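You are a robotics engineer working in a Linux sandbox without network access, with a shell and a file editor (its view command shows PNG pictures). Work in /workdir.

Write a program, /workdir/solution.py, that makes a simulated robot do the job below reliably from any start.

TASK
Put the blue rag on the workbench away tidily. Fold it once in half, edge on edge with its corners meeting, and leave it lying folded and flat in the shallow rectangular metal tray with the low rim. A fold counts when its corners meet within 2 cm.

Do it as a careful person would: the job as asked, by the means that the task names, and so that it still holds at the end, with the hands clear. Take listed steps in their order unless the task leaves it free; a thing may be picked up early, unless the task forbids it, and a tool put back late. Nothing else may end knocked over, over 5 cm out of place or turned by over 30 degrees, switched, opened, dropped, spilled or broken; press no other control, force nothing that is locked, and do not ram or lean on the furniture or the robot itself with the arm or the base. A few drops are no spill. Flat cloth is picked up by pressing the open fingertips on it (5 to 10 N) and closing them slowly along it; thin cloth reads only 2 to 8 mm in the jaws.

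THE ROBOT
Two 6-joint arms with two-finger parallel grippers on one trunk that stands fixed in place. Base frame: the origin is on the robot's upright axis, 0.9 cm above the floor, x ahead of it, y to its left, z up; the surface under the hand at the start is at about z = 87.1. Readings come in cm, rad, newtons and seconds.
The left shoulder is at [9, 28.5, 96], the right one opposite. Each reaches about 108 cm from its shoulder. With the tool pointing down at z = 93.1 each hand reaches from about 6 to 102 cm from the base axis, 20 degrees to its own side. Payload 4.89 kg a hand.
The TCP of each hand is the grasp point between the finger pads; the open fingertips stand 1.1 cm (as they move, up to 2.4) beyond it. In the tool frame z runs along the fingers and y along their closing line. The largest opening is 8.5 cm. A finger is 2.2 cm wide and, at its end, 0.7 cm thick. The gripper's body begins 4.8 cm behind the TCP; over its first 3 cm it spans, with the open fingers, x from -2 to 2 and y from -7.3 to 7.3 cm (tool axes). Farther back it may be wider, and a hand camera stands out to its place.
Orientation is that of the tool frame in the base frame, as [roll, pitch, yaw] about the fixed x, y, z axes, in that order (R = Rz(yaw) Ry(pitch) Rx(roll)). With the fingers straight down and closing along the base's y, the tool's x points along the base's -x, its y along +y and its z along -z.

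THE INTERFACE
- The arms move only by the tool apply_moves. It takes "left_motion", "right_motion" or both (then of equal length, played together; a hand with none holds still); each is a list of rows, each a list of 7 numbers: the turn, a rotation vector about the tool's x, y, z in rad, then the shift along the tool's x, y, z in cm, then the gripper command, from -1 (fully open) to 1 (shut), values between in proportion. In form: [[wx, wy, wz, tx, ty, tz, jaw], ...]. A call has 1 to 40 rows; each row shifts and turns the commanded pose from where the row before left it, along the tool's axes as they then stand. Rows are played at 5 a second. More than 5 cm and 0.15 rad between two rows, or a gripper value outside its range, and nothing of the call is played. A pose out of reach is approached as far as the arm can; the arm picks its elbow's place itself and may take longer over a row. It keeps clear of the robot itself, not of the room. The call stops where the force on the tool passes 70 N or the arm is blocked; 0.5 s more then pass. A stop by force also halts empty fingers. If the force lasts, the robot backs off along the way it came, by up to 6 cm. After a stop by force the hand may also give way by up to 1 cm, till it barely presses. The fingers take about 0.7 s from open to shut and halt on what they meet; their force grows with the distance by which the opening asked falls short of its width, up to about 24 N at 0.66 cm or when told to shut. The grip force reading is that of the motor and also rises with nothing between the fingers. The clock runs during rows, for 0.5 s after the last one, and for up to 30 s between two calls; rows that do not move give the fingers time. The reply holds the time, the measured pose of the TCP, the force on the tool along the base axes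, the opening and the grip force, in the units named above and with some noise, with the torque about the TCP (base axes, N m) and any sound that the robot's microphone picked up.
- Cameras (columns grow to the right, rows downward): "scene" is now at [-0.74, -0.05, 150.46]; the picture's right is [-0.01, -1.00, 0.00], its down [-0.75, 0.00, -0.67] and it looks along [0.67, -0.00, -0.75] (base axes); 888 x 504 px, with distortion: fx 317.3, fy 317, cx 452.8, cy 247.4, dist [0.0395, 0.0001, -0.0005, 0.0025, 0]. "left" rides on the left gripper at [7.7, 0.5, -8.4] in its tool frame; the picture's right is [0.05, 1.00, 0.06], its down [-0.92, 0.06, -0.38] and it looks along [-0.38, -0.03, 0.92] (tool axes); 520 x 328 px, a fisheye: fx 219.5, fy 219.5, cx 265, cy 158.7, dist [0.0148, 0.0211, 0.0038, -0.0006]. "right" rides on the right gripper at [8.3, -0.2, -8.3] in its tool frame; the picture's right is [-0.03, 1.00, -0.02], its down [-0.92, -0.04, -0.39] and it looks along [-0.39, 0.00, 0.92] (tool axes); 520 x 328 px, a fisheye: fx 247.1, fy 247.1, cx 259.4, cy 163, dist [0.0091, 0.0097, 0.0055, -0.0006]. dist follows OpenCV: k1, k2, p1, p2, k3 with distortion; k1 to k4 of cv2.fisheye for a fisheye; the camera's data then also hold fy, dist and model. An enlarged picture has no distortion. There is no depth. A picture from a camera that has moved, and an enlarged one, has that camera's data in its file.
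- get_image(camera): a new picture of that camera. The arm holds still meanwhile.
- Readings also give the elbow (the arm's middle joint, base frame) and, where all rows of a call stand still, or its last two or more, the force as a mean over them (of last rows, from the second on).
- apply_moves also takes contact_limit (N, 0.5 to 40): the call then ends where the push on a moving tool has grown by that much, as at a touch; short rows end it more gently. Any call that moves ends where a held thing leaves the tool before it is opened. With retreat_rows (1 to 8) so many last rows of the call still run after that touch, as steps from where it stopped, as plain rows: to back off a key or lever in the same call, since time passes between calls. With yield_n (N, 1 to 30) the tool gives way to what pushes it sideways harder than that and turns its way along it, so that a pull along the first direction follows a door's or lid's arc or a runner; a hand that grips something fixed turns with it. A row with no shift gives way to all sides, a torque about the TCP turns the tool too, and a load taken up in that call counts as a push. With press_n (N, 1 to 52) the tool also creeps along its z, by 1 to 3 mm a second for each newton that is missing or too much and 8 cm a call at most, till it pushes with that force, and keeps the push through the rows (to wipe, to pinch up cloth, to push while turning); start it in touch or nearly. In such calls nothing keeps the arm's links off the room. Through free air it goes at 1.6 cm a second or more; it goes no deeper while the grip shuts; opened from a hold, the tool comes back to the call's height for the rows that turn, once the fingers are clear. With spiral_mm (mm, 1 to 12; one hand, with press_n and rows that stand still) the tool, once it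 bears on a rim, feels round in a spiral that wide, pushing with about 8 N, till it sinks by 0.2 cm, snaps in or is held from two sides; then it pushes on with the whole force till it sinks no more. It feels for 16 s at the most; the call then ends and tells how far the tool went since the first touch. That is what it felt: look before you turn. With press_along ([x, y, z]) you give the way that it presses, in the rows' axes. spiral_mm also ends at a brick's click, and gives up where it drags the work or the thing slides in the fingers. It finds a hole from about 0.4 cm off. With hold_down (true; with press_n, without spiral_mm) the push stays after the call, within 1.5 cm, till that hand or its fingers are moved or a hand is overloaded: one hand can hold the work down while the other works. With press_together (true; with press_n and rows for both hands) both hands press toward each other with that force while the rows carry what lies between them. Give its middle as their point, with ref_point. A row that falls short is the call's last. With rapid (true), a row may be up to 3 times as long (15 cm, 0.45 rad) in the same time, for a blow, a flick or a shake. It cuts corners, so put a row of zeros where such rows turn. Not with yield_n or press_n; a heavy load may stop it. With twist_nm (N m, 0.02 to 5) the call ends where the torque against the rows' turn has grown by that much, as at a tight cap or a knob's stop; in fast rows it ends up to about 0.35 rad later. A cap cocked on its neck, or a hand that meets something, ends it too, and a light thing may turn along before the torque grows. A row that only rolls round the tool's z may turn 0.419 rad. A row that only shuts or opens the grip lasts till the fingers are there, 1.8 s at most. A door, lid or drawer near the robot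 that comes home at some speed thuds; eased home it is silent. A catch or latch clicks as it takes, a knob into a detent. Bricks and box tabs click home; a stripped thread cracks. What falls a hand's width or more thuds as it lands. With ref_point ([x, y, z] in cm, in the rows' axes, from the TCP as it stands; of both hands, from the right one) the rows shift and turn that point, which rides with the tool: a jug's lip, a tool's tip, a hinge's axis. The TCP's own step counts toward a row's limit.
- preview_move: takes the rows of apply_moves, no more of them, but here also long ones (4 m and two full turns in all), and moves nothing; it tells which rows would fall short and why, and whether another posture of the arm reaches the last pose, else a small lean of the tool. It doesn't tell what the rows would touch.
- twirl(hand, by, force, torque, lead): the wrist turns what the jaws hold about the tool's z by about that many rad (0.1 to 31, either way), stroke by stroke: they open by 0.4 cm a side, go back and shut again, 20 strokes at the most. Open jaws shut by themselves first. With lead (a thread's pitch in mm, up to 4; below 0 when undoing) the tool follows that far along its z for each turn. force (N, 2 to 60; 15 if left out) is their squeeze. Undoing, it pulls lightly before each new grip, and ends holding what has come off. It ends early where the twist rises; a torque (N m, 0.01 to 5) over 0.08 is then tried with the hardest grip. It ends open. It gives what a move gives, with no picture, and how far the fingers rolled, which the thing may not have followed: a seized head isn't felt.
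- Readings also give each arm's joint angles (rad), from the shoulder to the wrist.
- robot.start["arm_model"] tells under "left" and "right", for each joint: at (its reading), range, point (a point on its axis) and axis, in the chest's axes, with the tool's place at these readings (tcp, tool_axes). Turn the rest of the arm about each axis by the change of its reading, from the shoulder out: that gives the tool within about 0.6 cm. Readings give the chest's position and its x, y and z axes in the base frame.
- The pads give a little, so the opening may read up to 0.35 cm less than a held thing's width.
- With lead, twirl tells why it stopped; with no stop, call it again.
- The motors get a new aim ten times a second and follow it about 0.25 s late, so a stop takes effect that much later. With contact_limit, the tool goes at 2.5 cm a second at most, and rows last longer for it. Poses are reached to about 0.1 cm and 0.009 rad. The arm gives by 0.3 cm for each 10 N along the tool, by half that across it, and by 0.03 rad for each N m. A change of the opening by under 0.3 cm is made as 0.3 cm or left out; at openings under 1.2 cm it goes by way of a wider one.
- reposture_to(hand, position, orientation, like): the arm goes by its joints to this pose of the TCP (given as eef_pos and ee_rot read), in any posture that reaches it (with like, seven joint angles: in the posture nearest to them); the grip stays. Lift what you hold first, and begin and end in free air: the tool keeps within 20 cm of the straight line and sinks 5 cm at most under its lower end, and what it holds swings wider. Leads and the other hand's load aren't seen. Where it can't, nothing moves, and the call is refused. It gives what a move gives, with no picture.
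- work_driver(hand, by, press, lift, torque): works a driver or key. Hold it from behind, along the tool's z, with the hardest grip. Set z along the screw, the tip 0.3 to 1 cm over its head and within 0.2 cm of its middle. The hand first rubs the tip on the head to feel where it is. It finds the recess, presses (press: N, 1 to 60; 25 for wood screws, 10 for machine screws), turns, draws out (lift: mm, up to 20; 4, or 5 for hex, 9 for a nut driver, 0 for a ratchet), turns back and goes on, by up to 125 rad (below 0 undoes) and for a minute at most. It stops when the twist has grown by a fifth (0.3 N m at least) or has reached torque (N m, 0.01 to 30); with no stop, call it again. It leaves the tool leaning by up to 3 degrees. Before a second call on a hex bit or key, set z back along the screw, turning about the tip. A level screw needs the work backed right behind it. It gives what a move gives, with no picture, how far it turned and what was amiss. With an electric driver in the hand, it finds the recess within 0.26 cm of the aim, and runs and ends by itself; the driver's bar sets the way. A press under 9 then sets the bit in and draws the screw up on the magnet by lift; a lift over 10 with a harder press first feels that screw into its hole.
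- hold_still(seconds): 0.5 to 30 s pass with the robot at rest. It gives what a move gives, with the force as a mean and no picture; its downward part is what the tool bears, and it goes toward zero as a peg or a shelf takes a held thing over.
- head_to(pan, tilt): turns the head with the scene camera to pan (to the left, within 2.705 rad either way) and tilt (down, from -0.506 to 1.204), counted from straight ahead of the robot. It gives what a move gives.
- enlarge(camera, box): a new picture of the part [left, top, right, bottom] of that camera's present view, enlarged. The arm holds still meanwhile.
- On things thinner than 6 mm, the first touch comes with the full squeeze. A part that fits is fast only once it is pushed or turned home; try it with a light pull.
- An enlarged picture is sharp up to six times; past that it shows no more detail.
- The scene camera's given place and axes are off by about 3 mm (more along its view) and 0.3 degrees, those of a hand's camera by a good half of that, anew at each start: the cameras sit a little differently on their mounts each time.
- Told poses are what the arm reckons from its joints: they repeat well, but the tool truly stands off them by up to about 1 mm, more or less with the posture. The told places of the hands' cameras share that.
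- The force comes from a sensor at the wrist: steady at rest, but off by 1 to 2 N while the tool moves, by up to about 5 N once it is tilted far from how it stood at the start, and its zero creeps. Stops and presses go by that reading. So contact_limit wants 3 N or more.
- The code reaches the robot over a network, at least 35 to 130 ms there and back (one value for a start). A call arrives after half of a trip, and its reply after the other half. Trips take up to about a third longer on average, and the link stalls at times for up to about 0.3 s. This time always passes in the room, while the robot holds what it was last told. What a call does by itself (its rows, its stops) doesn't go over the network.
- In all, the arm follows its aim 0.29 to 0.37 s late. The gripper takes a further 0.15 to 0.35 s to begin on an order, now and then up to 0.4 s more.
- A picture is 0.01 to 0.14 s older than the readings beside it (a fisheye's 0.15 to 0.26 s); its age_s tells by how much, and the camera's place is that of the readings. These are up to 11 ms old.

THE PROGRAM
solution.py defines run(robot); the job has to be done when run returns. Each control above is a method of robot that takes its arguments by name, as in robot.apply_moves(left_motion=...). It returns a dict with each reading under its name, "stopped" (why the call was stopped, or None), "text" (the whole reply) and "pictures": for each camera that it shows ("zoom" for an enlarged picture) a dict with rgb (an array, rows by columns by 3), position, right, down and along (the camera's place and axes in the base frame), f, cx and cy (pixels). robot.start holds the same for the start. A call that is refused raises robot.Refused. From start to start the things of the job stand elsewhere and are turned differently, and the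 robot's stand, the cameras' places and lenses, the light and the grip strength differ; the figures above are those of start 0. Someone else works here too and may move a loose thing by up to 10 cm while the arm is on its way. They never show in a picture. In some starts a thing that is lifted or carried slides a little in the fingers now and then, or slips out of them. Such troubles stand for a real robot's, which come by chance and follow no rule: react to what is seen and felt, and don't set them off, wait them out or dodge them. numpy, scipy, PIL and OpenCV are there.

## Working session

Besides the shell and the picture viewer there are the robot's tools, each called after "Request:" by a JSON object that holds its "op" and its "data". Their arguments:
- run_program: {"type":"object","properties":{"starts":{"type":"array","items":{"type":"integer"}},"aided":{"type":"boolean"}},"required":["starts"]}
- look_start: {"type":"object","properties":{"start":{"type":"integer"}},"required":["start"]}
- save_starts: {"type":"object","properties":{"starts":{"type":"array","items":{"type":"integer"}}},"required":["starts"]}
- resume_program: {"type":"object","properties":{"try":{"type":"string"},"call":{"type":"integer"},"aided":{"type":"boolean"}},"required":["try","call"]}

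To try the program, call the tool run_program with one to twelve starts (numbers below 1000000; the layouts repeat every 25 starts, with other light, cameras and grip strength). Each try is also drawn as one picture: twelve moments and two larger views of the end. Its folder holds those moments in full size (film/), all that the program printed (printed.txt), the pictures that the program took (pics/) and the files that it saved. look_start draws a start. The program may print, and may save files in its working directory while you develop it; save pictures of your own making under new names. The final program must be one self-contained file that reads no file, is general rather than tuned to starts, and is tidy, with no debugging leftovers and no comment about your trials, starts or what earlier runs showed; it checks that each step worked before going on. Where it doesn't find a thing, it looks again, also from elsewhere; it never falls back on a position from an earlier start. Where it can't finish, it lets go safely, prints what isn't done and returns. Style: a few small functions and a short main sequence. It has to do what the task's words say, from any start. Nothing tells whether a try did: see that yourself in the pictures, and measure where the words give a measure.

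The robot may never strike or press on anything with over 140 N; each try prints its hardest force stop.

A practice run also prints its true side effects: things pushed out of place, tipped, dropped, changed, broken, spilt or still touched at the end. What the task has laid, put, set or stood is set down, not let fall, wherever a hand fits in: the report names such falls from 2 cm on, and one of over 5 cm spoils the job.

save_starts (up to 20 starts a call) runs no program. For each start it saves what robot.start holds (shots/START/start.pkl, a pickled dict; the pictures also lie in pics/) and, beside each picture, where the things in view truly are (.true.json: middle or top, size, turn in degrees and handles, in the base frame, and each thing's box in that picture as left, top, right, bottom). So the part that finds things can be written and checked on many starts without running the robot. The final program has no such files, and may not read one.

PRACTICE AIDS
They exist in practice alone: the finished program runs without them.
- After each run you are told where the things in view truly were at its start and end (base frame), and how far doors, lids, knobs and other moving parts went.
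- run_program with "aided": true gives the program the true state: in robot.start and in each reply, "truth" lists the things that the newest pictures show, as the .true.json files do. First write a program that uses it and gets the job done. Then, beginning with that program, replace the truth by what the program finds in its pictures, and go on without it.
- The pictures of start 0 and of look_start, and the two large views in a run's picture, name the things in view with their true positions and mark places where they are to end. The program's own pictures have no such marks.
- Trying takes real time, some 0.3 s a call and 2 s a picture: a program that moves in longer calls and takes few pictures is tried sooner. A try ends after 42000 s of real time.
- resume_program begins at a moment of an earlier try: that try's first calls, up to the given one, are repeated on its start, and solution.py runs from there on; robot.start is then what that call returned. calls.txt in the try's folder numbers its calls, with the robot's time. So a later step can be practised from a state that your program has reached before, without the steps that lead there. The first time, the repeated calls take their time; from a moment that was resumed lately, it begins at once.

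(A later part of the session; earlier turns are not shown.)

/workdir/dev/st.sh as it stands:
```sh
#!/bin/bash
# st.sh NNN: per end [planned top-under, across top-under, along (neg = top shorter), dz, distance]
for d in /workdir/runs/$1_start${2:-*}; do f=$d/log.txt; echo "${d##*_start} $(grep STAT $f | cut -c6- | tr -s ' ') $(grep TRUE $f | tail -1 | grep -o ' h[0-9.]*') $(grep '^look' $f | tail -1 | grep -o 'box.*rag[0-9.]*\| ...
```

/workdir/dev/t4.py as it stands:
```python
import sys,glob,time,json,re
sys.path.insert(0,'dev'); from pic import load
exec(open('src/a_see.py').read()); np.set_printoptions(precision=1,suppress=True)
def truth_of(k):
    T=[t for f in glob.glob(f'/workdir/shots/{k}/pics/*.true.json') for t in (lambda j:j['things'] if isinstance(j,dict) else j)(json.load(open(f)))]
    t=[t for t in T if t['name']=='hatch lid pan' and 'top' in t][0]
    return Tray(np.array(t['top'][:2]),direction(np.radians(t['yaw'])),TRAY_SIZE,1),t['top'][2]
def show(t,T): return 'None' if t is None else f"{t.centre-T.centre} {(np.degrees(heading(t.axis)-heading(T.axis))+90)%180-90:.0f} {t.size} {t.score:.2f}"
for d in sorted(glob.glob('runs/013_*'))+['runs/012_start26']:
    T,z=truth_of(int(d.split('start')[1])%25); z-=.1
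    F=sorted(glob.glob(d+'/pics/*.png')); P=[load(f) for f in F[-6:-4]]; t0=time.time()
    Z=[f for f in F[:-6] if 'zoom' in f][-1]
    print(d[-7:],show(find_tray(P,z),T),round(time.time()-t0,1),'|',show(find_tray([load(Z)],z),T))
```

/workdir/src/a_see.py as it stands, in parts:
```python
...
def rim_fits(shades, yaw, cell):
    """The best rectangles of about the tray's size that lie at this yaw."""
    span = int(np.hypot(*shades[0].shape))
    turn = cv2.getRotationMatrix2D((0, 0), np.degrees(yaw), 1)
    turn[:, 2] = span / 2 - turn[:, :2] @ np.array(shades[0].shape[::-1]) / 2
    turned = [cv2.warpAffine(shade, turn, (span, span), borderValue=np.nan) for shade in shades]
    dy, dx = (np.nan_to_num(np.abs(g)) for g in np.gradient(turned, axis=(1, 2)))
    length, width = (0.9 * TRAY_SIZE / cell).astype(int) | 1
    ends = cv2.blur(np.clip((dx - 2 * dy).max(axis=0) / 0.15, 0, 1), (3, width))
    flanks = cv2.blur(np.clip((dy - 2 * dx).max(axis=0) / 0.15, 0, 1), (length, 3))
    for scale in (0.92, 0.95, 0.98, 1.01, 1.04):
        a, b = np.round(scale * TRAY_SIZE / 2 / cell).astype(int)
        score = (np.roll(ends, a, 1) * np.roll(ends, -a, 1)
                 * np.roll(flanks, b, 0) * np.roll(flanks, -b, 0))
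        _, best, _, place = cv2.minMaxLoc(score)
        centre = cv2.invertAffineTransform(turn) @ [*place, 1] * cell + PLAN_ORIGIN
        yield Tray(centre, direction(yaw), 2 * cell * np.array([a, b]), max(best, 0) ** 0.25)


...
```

```bash
cd /workdir && dev/st.sh 016
```

```text
51 yaw -0.1 way -1 aside 4.5 spreads 0 L [-1.2 -0.2 0.5 0. 0.5] R [-1. -0.5 -0.5 0.2 0.7]  h1.1 box 24.8x12.1 rag0.7 margin 1.9  
53 yaw 1.7 way -1 aside 3.0 spreads 0 L [-1. -0. -0.5 0.3 0.6] R [-0.8 3.1 0.9 0.5 3.2]  h1.7 box 21.9x18.4 rag2.8 margin -32.3  
58 yaw 1.6 way -1 aside 4.5 spreads 1 L [-0.3 -0.1 -0.7 0.5 0.9] R [-0.4 -0.6 0.7 0. 0.9]  h1.4 box 25.6x12.4 rag0.7 margin 0.6  
60 yaw 1.6 way -1 aside 3.0 spreads 1 L [-0.2 0.8 -0.7 0.6 1.2] R [-0.3 1.1 0.3 0. 1.1]  h1.8 box 25.8x13.0 rag1.4 margin 0.4  
75 yaw 1.6 way -1 aside 4.5 spreads 1 L [-0.6 0.8 -1.2 0.2 1.4] R [-0.2 -0.6 1.2 0. 1.4]  h1.2 box 25.4x12.9 rag1.6 margin 1.3  
77 yaw 1.6 way -1 aside 6.0 spreads 2 L [-0.1 -0.2 0.3 0.3 0.4] R [-0.3 0.1 -0.4 0.1 0.5]  h1.3 box 23.8x12.4 rag1.1 margin 1.9  
79   h2.8 box 24.7x13.4 rag2.9 margin -26.8  PRINT Setback: the tray is not where it was 
84 yaw 0.0 way 1 aside 0.0 spreads 0 L [-1.2 -1.3 0.4 0. 1.3] R [-1.1 -0.2 -0.3 0.2 0.4]  h1.1 box 24.6x12.7 rag0.8 margin 1.3  
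86 yaw 1.6 way -1 aside 0.0 spreads 0 L [-0.6 2.3 -1.6 0. 2.8] R [-0.5 -0.7 1.6 0. 1.8]  h1.3 box 25.9x13.3 rag1.9 margin 0.8  
87 yaw 1.6 way -1 aside 0.0 spreads 1 L [-0.1 1.1 -0.7 -0.1 1.3] R [-0.1 0.5 0.6 0. 0.8]  h1.8 box 25.0x12.4 rag1.0 margin 1.2  
```

```bash
cd /workdir
for s in 53 86 84; do sed -n '/^FOLD/,$p' runs/016_start$s/log.txt | grep -v "misfit\|plan_l" | head -12 | grep "TRUE\|{\|PINCH" | head -6| cut -c1-150; done; grep -B6 "PRINT" runs/016_start79/log.txt | cut -c1-150; grep "^look" runs/016_start58/log.txt | head -1;  grep "^look" runs/016_start77/log.txt | sed -n 2p; grep "^look" runs/016_start53/log.txt | sed -n 2p
```

```text
PINCH [73.9 13.8] yaw 1.70 span 18.4 tilt 0.0
  22 t=20.0 n=13 {'contact_limit': 4} l[63.83, 12.48, 91.75] F[-0.2 -0.8  0.4] w3.04 g0.5 r[82.32, 14.89, 91.69] F[ 0.3 -0.7  2.4] w2.96 g0.0
  22 TRUE [[63.7, -0.2, 89.0], [87.4, 2.9, 89.0], [84.5, 26.9, 89.0], [60.8, 23.7, 89.1]] h0.2 1.0 MEET [23.9 23.9]
  25 t=47.2 n=11 {'press_n': 7} l[63.98, 12.51, 91.85] F[ 0.  -0.1  9.2] w0.2 g21.7 r[82.36, 14.88, 91.74] F[-0.9 -0.6  7.3] w0.16 g81.2
  25 TRUE [[63.5, 1.8, 89.0], [87.3, 4.5, 89.1], [85.0, 25.1, 89.0], [61.2, 22.4, 89.1]] h1.1 0.88 MEET [20.7 20.7]
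  26 TRUE [[62.1, -6.4, 92.1], [84.4, -7.6, 92.2], [84.9, -2.5, 93.1], [62.5, -4.1, 92.9]] h11.9 0.13 MEET [5.2 2.5]
PINCH [77.  -0.2] yaw 1.55 span 19.7 tilt 0.0
  22 t=20.3 n=13 {'contact_limit': 4} l[66.85, -0.09, 90.64] F[-0.1 -1.3  1.5] w3.0 g0.9 r[86.55, -0.42, 90.46] F[-0.8 -0.2  1.3] w2.95 g0.3
  25 t=47.5 n=11 {'press_n': 7} l[66.93, -0.03, 90.66] F[ 2.8 -0.2  7.7] w0.15 g89.7 r[86.5, -0.47, 90.53] F[-1.  -0.2  6.6] w0.32 g12.0
  25 TRUE [[64.5, -10.6, 88.1], [88.4, -11.4, 88.1], [89.3, 9.6, 88.1], [65.4, 10.4, 88.1]] h1.5 0.89 MEET [21. 21.]
  26 TRUE [[60.5, -18.2, 92.9], [84.3, -17.1, 91.6], [85.4, -16.2, 92.3], [61.7, -17.2, 92.0]] h12.1 0.11 MEET [1.6 1.8]
  27 TRUE [[60.4, -17.7, 93.0], [84.2, -16.5, 91.6], [85.4, -15.6, 92.3], [61.6, -16.6, 92.0]] h12.1 0.13 MEET [1.7 1.9]
PINCH [77.2  0.8] yaw 0.01 span 19.3 tilt 0.0
  22 t=20.6 n=13 {'contact_limit': 4} l[77.02, 10.5, 90.27] F[ 0.4 -0.5  0.8] w3.04 g0.0 r[77.33, -8.78, 90.22] F[ 0.4 -0.1  1.4] w3.0 g0.2
  22 TRUE [[65.9, -11.3, 87.8], [89.8, -10.9, 87.8], [89.6, 13.2, 87.8], [65.7, 12.8, 87.8]] h0.2 1.0 MEET [23.9 23.9]
  25 t=29.8 n=11 {'press_n': 7} l[77.05, 10.41, 90.28] F[ 0.1 -0.5  6.1] w0.64 g15.1 r[77.28, -8.76, 90.26] F[0.  1.4 7.4] w0.68 g17.4
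  25 TRUE [[67.0, -11.2, 87.8], [88.6, -11.0, 87.8], [88.4, 13.2, 87.8], [67.2, 13.0, 87.8]] h1.7 0.92 MEET [21.6 21.2]
  26 TRUE [[64.2, -42.4, 91.8], [65.8, -42.6, 91.1], [60.6, -19.2, 90.7], [60.3, -19.2, 92.6]] h12.7 0.12 MEET [1.8 1.9]
  62 TRUE [[57.5, -15.7, 91.7], [81.0, -14.0, 90.3], [82.2, -13.9, 92.2], [58.5, -15.6, 92.1]] h12.7 0.12 MEET [2.2 1.1]
  63 TRUE [[57.6, -16.0, 91.7], [81.0, -14.5, 90.4], [82.2, -14.3, 92.3], [58.5, -15.9, 92.1]] h12.6 0.13 MEET [2.3 1. ]
  64 TRUE [[57.6, -16.4, 91.7], [81.0, -14.9, 90.5], [82.2, -14.7, 92.4], [58.5, -16.2, 92.1]] h12.5 0.13 MEET [2.3 1. ]
find_tray [ 75. -28.] 6 [28.8 19.7] 0.62
plan_landing yaw 1.68 way -1 aside 3.0 cost 0.99
plan_landing 
PRINT Setback: the tray is not where it was
look c[78.7 13.4] A543 sides[22.9 23.2 22.7 23.7] box 24.6x24.1 rag1.0 skew0.4 ang[84 97 88 83] open False folded False margin -30.1 z 88.4 size 23.8
look c[70.3  2.4] A539 sides[21.  23.  23.3 22.9] box 24.3x24.2 rag2.1 skew2.1 ang[125 140  95  92  70] open False folded False margin -28.5 z 88.4 size 24.1
look c[ 77.1 -17.1] A248 sides[23.5  8.5 23.5 10.4] box 24.6x11.4 rag1.4 skew0.3 ang[105  91  88  96] open False folded False margin 1.6 z 89.1 size 23.6
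```

```bash
cd /workdir && sed -n '/^FOLD/,/PRINT/p' runs/016_start79/log.txt | grep "find_tray\|plan_landing y"; for s in 51 53 58 60 75 77 84 86 87; do sed -n '/^FOLD/,/STAT/p' runs/016_start$s/log.txt | grep "find_tray" | tr '\n' ' '; echo; done; sed -n '/^FOLD/,/PRINT/p' runs/016_start79/log.txt | grep " t=" | cut -c1-20 | tr '\n' ' '
```

```text
plan_landing yaw 1.69 way -1 aside 3.0 cost 1.00
find_tray [ 74.9 -26.6] 7 [28.8 23.1] 0.62
plan_landing yaw 1.69 way -1 aside 3.0 cost 0.95
find_tray [ 75.1 -28.2] 6 [28.8 19.7] 0.62
plan_landing yaw 1.68 way -1 aside 3.0 cost 1.00
find_tray [ 74.8 -26.6] 6 [28.9 23. ] 0.62
plan_landing yaw 1.68 way -1 aside 3.0 cost 0.94
find_tray [ 75. -28.] 6 [28.8 19.7] 0.62
plan_landing yaw 1.68 way -1 aside 3.0 cost 0.99
find_tray [ 70.5 -35. ] -10 [29.  19.4] 0.54 
find_tray [ 77.7 -16.4] 3 [28.2 22.2] 0.61 
find_tray [ 82.9 -14.2] 10 [28.7 19.8] 0.70 
find_tray [ 83.6 -24.8] 6 [28.9 20.9] 0.64 
find_tray [ 75.6 -22.5] -3 [28.4 19.7] 0.59 
find_tray [ 74.1 -23.9] -11 [28.5 19.5] 0.59 
find_tray [ 72.6 -28.8] -78 [28.2 20.6] 0.58 
find_tray [ 74.2 -27.9] 5 [28.7 19.3] 0.63 
find_tray [ 68.1 -28.5] -24 [28.2 19.7] 0.55 
  47 t=60.1 n=6  l[6   48 t=61.9 n=5  l[6   49 t=64.5 n=13 {'c   52 t=73.7 n=11 {'p   53 t=77.7 n=16  l[   56 t=81.9 n=2  l[6   59 t=86.0 n=2  l[6   62 t=90.0 n=2  l[6 
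```

```bash
cd /workdir && sed -i 's/(0.9 \* TRAY_SIZE \/ cell)/(0.9 * np.mean(sizes, axis=0) \/ cell)/' src/a_see.py && sed -i 's/Pool(4)/Pool(2)/' dev/t4.py && time python3 dev/t4.py 2>&1 | tail -20
```

```text
[ 1.4  1.2  2.5 57.7  0.9  1.2  2.5 70.8]
[0.5 0.4 1.1 5.6 0.4 0.4 1.  6.5]
[-0.4  0.1  0.2 50.1 -0.4  0.1 -0.1 53.3]
[-1.4 -0.6 -1.5 38.6 -0.9 -0.5 -1.5 40.6]
013_start27 [-0.9  0.   0.  51.7 -0.6  0.   0.  70.8]
013_start28 [-0.9 -0.   0.5 51.6 -0.8 -0.  -0.5 61.2]
013_start29 [-0.7  0.6 -0.5 41.8 -0.4  0.1 -0.5 50.8]
013_start32 [-0.5  1.2  2.  49.4 -0.5  1.2  2.  49.4]
013_start35 [-0.9  0.1  0.  38.6 -0.6  0.3 -0.5 50.1]
014_start56 [-0.5  0.8  2.  43.2 -0.1  0.  -1.  48.3]
015_start54 [-0.8 -0.2  0.5 48.6 -0.8 -0.2  0.5 48.6]
015_start57 [-0.6  0.7  2.5 46.8 -0.6  0.7  2.5 46.8]
016_start53 [-0.5  0.7  0.  57.7 -0.5  0.7  0.  57.7]
016_start58 [-0.6 -0.6  1.  56.5 -0.6 -0.2 -1.  67. ]
016_start60 [-1.4 -0.5 -0.5 47.4 -0.9 -0.3 -1.5 51.3]
016_start79 [-0.9 -0.1 -1.  48.5 -0.6 -0.1 -1.  49.7]
real	0m28.682s
user	0m42.383s
sys	0m13.960s
```

```bash
cd /workdir && ls && wc -l src/* && cat src/a_see.py
```

```text
__pycache__
data
dev
pics
runs
shots
solution.py
src
start0
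  262 src/a_see.py
  179 src/b_arm.py
  397 src/c_act.py
  838 total
"""Fold the blue rag in half and leave it lying flat in the shallow metal tray.

The program looks, does the step that the rag's state calls for, and looks again:
a rumpled rag is spread, an open one is folded, a folded one is carried to the tray.
Lengths are in cm, angles in rad, places in the base frame.
"""
from dataclasses import dataclass, replace
from itertools import combinations, permutations, product, takewhile

import cv2
import numpy as np
from scipy import ndimage
from scipy.optimize import minimize
from scipy.spatial.distance import cdist
from scipy.spatial.transform import Rotation

SIDE = {"left": 1, "right": -1}
UP = np.array([0.0, 0.0, 1.0])
AHEAD = np.array([1.0, 0.0])

BENCH_HEIGHTS = np.arange(82.0, 94.0, 0.5)   # searched by stereo, then settled by touch
RAG_SIZE = 24.0                              # nominal; the rag's own size is measured
TRAY_SIZES = np.outer([0.92, 0.95, 0.98, 1.01, 1.04], [29.0, 20.0])
RIM_HEIGHT = 1.5
HANDLE_HEIGHT = 6.5                          # of a hand brush that stands on its bristles
BIN_HEIGHT = 11.0

PLAN_ORIGIN = np.array([38.0, -66.0])        # the part of the bench that plan views cover
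PLAN_EXTENT = np.array([76.0, 116.0])
CELL = 0.15


class Setback(Exception):
    """A step did not go as planned: let go, look again and carry on from there."""


# ---------------------------------------------------------------- geometry

def unit(v):
    return v / (np.linalg.norm(v, axis=-1, keepdims=True) + 1e-9)


def dist(a, b):
    return np.linalg.norm(np.subtract(a, b), axis=-1)


def left_of(v):
    return np.array([-v[1], v[0]])


def heading(v):
    return np.arctan2(v[1], v[0])


def direction(angle):
    return np.array([np.cos(angle), np.sin(angle)])


def at_height(xy, z):
    xy = np.asarray(xy, float)
    return np.concatenate([xy, np.full(xy.shape[:-1] + (1,), z)], axis=-1)


def project(picture, points):
    """Pixels at which a picture shows points of the base frame."""
    rays = points - np.asarray(picture["position"])
    x, y, z = (rays @ np.asarray(picture[axis]) for axis in ("right", "down", "along"))
    k = picture.get("dist")
    if picture.get("model") == "fisheye":
        radius = np.hypot(x, y) + 1e-9
        angle = np.arctan2(radius, z)
        scale = angle * np.polyval([*k[3::-1], 1], angle ** 2) / radius
        u, v = x * scale, y * scale
    else:
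        u, v = x / np.maximum(z, 0.1), y / np.maximum(z, 0.1)
        if k is not None:
            r2 = u * u + v * v
            scale = np.polyval([k[4], k[1], k[0], 1], r2)
            u, v = (u * scale + 2 * k[2] * u * v + k[3] * (r2 + 2 * u * u),
                    v * scale + 2 * k[3] * u * v + k[2] * (r2 + 2 * v * v))
    return np.stack([picture["cx"] + picture["f"] * u,
                     picture["cy"] + picture.get("fy", picture["f"]) * v], axis=-1)


def plan_grid(cell=CELL):
    axes = [np.arange(0, extent, cell) for extent in PLAN_EXTENT]
    return np.stack(np.meshgrid(*axes), axis=-1) + PLAN_ORIGIN


def plan_view(picture, z, cell=CELL):
    """The picture laid onto the plane at height z: columns run along x, rows along y."""
    pixels = project(picture, at_height(plan_grid(cell), z)).astype(np.float32)
    return cv2.remap(np.asarray(picture["rgb"], np.uint8), pixels, None, cv2.INTER_LINEAR)


# ---------------------------------------------------------------- the rag in pictures

def blueness(rgb):
    """Well above 0 on the rag, about 0 on grey and black, below 0 on wood."""
    smooth = cv2.GaussianBlur(rgb.astype(np.float32), (0, 0), 1.0)
    return (smooth[..., 2] - smooth[..., 0]) / (smooth[..., 2] + smooth[..., 0] + 30)


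def blue_mask(picture, z, cell=CELL):
    return blueness(plan_view(picture, z, cell)) > 0.13


def stereo_height(pictures, heights, cell):
    """The height at which the blue patches of the pictures cover each other best."""
    def agreement(z):
        masks = [blue_mask(picture, z, cell) for picture in pictures]
        return np.all(masks, axis=0).sum() / (np.any(masks, axis=0).sum() + 1)
    return float(max(heights, key=agreement))


class Rag:
    """The rag's outline from above, counter-clockwise, with its corners and bounding box."""
    SPACING = 0.25

    def __init__(self, contour):
        self.mask = np.zeros(plan_grid().shape[:2], np.uint8)
        cv2.fillPoly(self.mask, [contour], 1)
        points = (contour[:, 0] * CELL + PLAN_ORIGIN).astype(np.float32)
        if cv2.contourArea(points, oriented=True) < 0:
            points = points[::-1].copy()
        moments = cv2.moments(points)
        self.area = moments["m00"]
        self.centre = np.array([moments["m10"], moments["m01"]]) / self.area
        self.width, self.length = sorted(cv2.minAreaRect(points)[1])
        along = np.concatenate([[0], np.cumsum(dist(points[1:], points[:-1]))])
        even = np.arange(0, along[-1], self.SPACING)
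        self.outline = np.stack([np.interp(even, along, c) for c in points.T], axis=-1)
        self.angles = self.inner_angles(3.0)
        sharpest = ndimage.minimum_filter1d(self.angles, 21, mode="wrap")
        self.corners = np.flatnonzero((self.angles == sharpest) & (self.angles < 2.5))
        self.quad = self.largest_quad()
        self.sides = dist(self.quad, np.roll(self.quad, -1, axis=0))

    def inner_angles(self, span):
        steps = round(span / self.SPACING)
        before = np.roll(self.outline, steps, axis=0) - self.outline
        after = np.roll(self.outline, -steps, axis=0) - self.outline
        return (heading(before.T) - heading(after.T)) % (2 * np.pi)

    def largest_quad(self):
        """The four outline points that span most area, from the near right one on."""
        picks = [np.argmax(self.outline @ d) for d in ([-1, -1], [1, -1], [1, 1], [-1, 1])]
        for i in list(range(4)) * 3:
            diagonal = self.outline[picks[i - 1]] - self.outline[picks[(i + 1) % 4]]
            picks[i] = np.argmax(self.outline @ left_of(diagonal))
        quad = self.outline[picks]
        return np.roll(quad, -np.argmin(quad.sum(axis=1)), axis=0)

    def raggedness(self):
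        """How far the outline strays from the straight lines between its four corners."""
        quad = self.quad.astype(np.float32)
        return max(abs(cv2.pointPolygonTest(quad, tuple(p), True)) for p in self.outline)

    def skew(self):
        return abs(dist(self.quad[0], self.quad[2]) - dist(self.quad[1], self.quad[3]))


def find_rag(pictures, z):
    """The largest patch that is blue in all pictures, or None."""
    mask = np.all([blue_mask(picture, z) for picture in pictures], axis=0).astype(np.uint8)
    mask = cv2.morphologyEx(mask, cv2.MORPH_CLOSE, np.ones((3, 3), np.uint8))
    contours, _ = cv2.findContours(mask, cv2.RETR_EXTERNAL, cv2.CHAIN_APPROX_NONE)
    contours = [c for c in contours if 50 < cv2.contourArea(c) * CELL ** 2 < 1.5 * RAG_SIZE ** 2]
    return Rag(max(contours, key=cv2.contourArea)) if contours else None


# ---------------------------------------------------------------- the tray in pictures

@dataclass
class Tray:
    centre: np.ndarray
    axis: np.ndarray
    size: np.ndarray
    score: float

    def margin(self, points):
        """How far the outermost of the points stays inside the rim."""
        local = (points - self.centre) @ np.stack([self.axis, left_of(self.axis)], axis=1)
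        return float((self.size / 2 - np.abs(local)).min())

    def matches(self, other):
        return dist(self.centre, other.centre) < 1.4 and abs(self.axis @ left_of(other.axis)) < 0.09


def rim_fits(shades, yaw, sizes, cell):
    """The best rectangles of these sizes that lie at this yaw."""
    span = int(np.hypot(*shades[0].shape))
    turn = cv2.getRotationMatrix2D((0, 0), np.degrees(yaw), 1)
    turn[:, 2] = span / 2 - turn[:, :2] @ np.array(shades[0].shape[::-1]) / 2
    turned = [cv2.warpAffine(shade, turn, (span, span), borderValue=np.nan) for shade in shades]
    dy, dx = (np.nan_to_num(np.abs(g)) for g in np.gradient(turned, axis=(1, 2)))
    length, width = (0.9 * np.mean(sizes, axis=0) / cell).astype(int) | 1
    ends = cv2.blur(np.clip((dx - 2 * dy).max(axis=0) / 0.15, 0, 1), (3, width))
    flanks = cv2.blur(np.clip((dy - 2 * dx).max(axis=0) / 0.15, 0, 1), (length, 3))
    for size in sizes:
        a, b = np.round(size / 2 / cell).astype(int)
        score = (np.roll(ends, a, 1) * np.roll(ends, -a, 1)
                 * np.roll(flanks, b, 0) * np.roll(flanks, -b, 0))
        _, best, _, place = cv2.minMaxLoc(score)
        centre = cv2.invertAffineTransform(turn) @ [*place, 1] * cell + PLAN_ORIGIN
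        yield Tray(centre, direction(yaw), 2 * cell * np.array([a, b]), max(best, 0) ** 0.25)


def wall_distance(picture, z, centre, outward, guess, length):
    """How far from the tray's centre a wall stands: both its top and its foot show an edge."""
    shade = np.log(np.asarray(picture["rgb"], np.float32) + 20)
    offsets = guess + np.arange(-1.8, 1.8, 0.05)
    along = np.linspace(-0.4, 0.4, 60)[:, None, None] * length * left_of(outward)
    points = centre + offsets[:, None] * outward + along
    evidence = 1.0
    for height in (z, z + RIM_HEIGHT):
        pixels = project(picture, at_height(points, height)).astype(np.float32)
        profile = np.median(cv2.remap(shade, pixels, None, cv2.INTER_LINEAR), axis=0)
        edges = np.abs(np.gradient(profile, axis=0)).sum(axis=1)
        evidence = evidence * ndimage.gaussian_filter1d(edges, 3)
    return offsets[np.argmax(evidence)]


def rim_shade(picture, z, cell):
    """The brightness of the plan view at the rim's height, left open where the rag hides it."""
    view = plan_view(picture, z + RIM_HEIGHT, cell)
    hidden = ndimage.maximum_filter((view.max(axis=2) == 0) | (blueness(view) > 0.13), 5)
    return np.where(hidden, np.nan, np.log(view.mean(axis=2, dtype=np.float32) + 20))


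def find_tray(pictures, z, sizes=TRAY_SIZES):
    """The tray by the four straight edges of its rim, each in any of the pictures, or None."""
    cell = 0.25
    shades = [rim_shade(picture, z, cell) for picture in pictures]

    def best(yaws):
        return max((t for yaw in yaws for t in rim_fits(shades, yaw, sizes, cell)), key=lambda t: t.score)
    tray = best(np.radians(np.arange(-90, 90, 3)))
    tray = best(heading(tray.axis) + np.radians(np.arange(-2, 2.1, 0.5)))
    return tray if tray.score > 0.33 else None


def measure_tray(picture, z, rough):
    """The tray's place and size from its walls, in a picture that shows them all from above."""
    axes = np.array([rough.axis, left_of(rough.axis)])
    ahead, behind = (np.array([wall_distance(picture, z, rough.centre, sign * axes[i], rough.size[i] / 2,
                                             rough.size[1 - i]) for i in (0, 1)]) for sign in (1, -1))
    return replace(rough, centre=rough.centre + (ahead - behind) / 2 @ axes, size=ahead + behind)


def find_obstacles(picture, z):
    """Points on the tall things near the work: the red brush's handle and the yellow bin."""
    def stands_out(channel, height, excess, cell=0.6):
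        more, less = cv2.split(plan_view(picture, height, cell).astype(np.float32))[channel:channel + 2]
        tint = (more - less) / (more + less + 30)
        mask = ndimage.binary_opening(tint > np.percentile(tint[more > 0], 76) + excess, np.ones((2, 2)))
        return plan_grid(cell)[mask & ~ndimage.binary_erosion(mask)]
    red, yellow = stands_out(0, z + HANDLE_HEIGHT, 0.21), stands_out(1, z, 0.12)
    return np.vstack([at_height(red, z + HANDLE_HEIGHT),
                      *(at_height(yellow, z + up) for up in np.linspace(3, BIN_HEIGHT, 4))])
```

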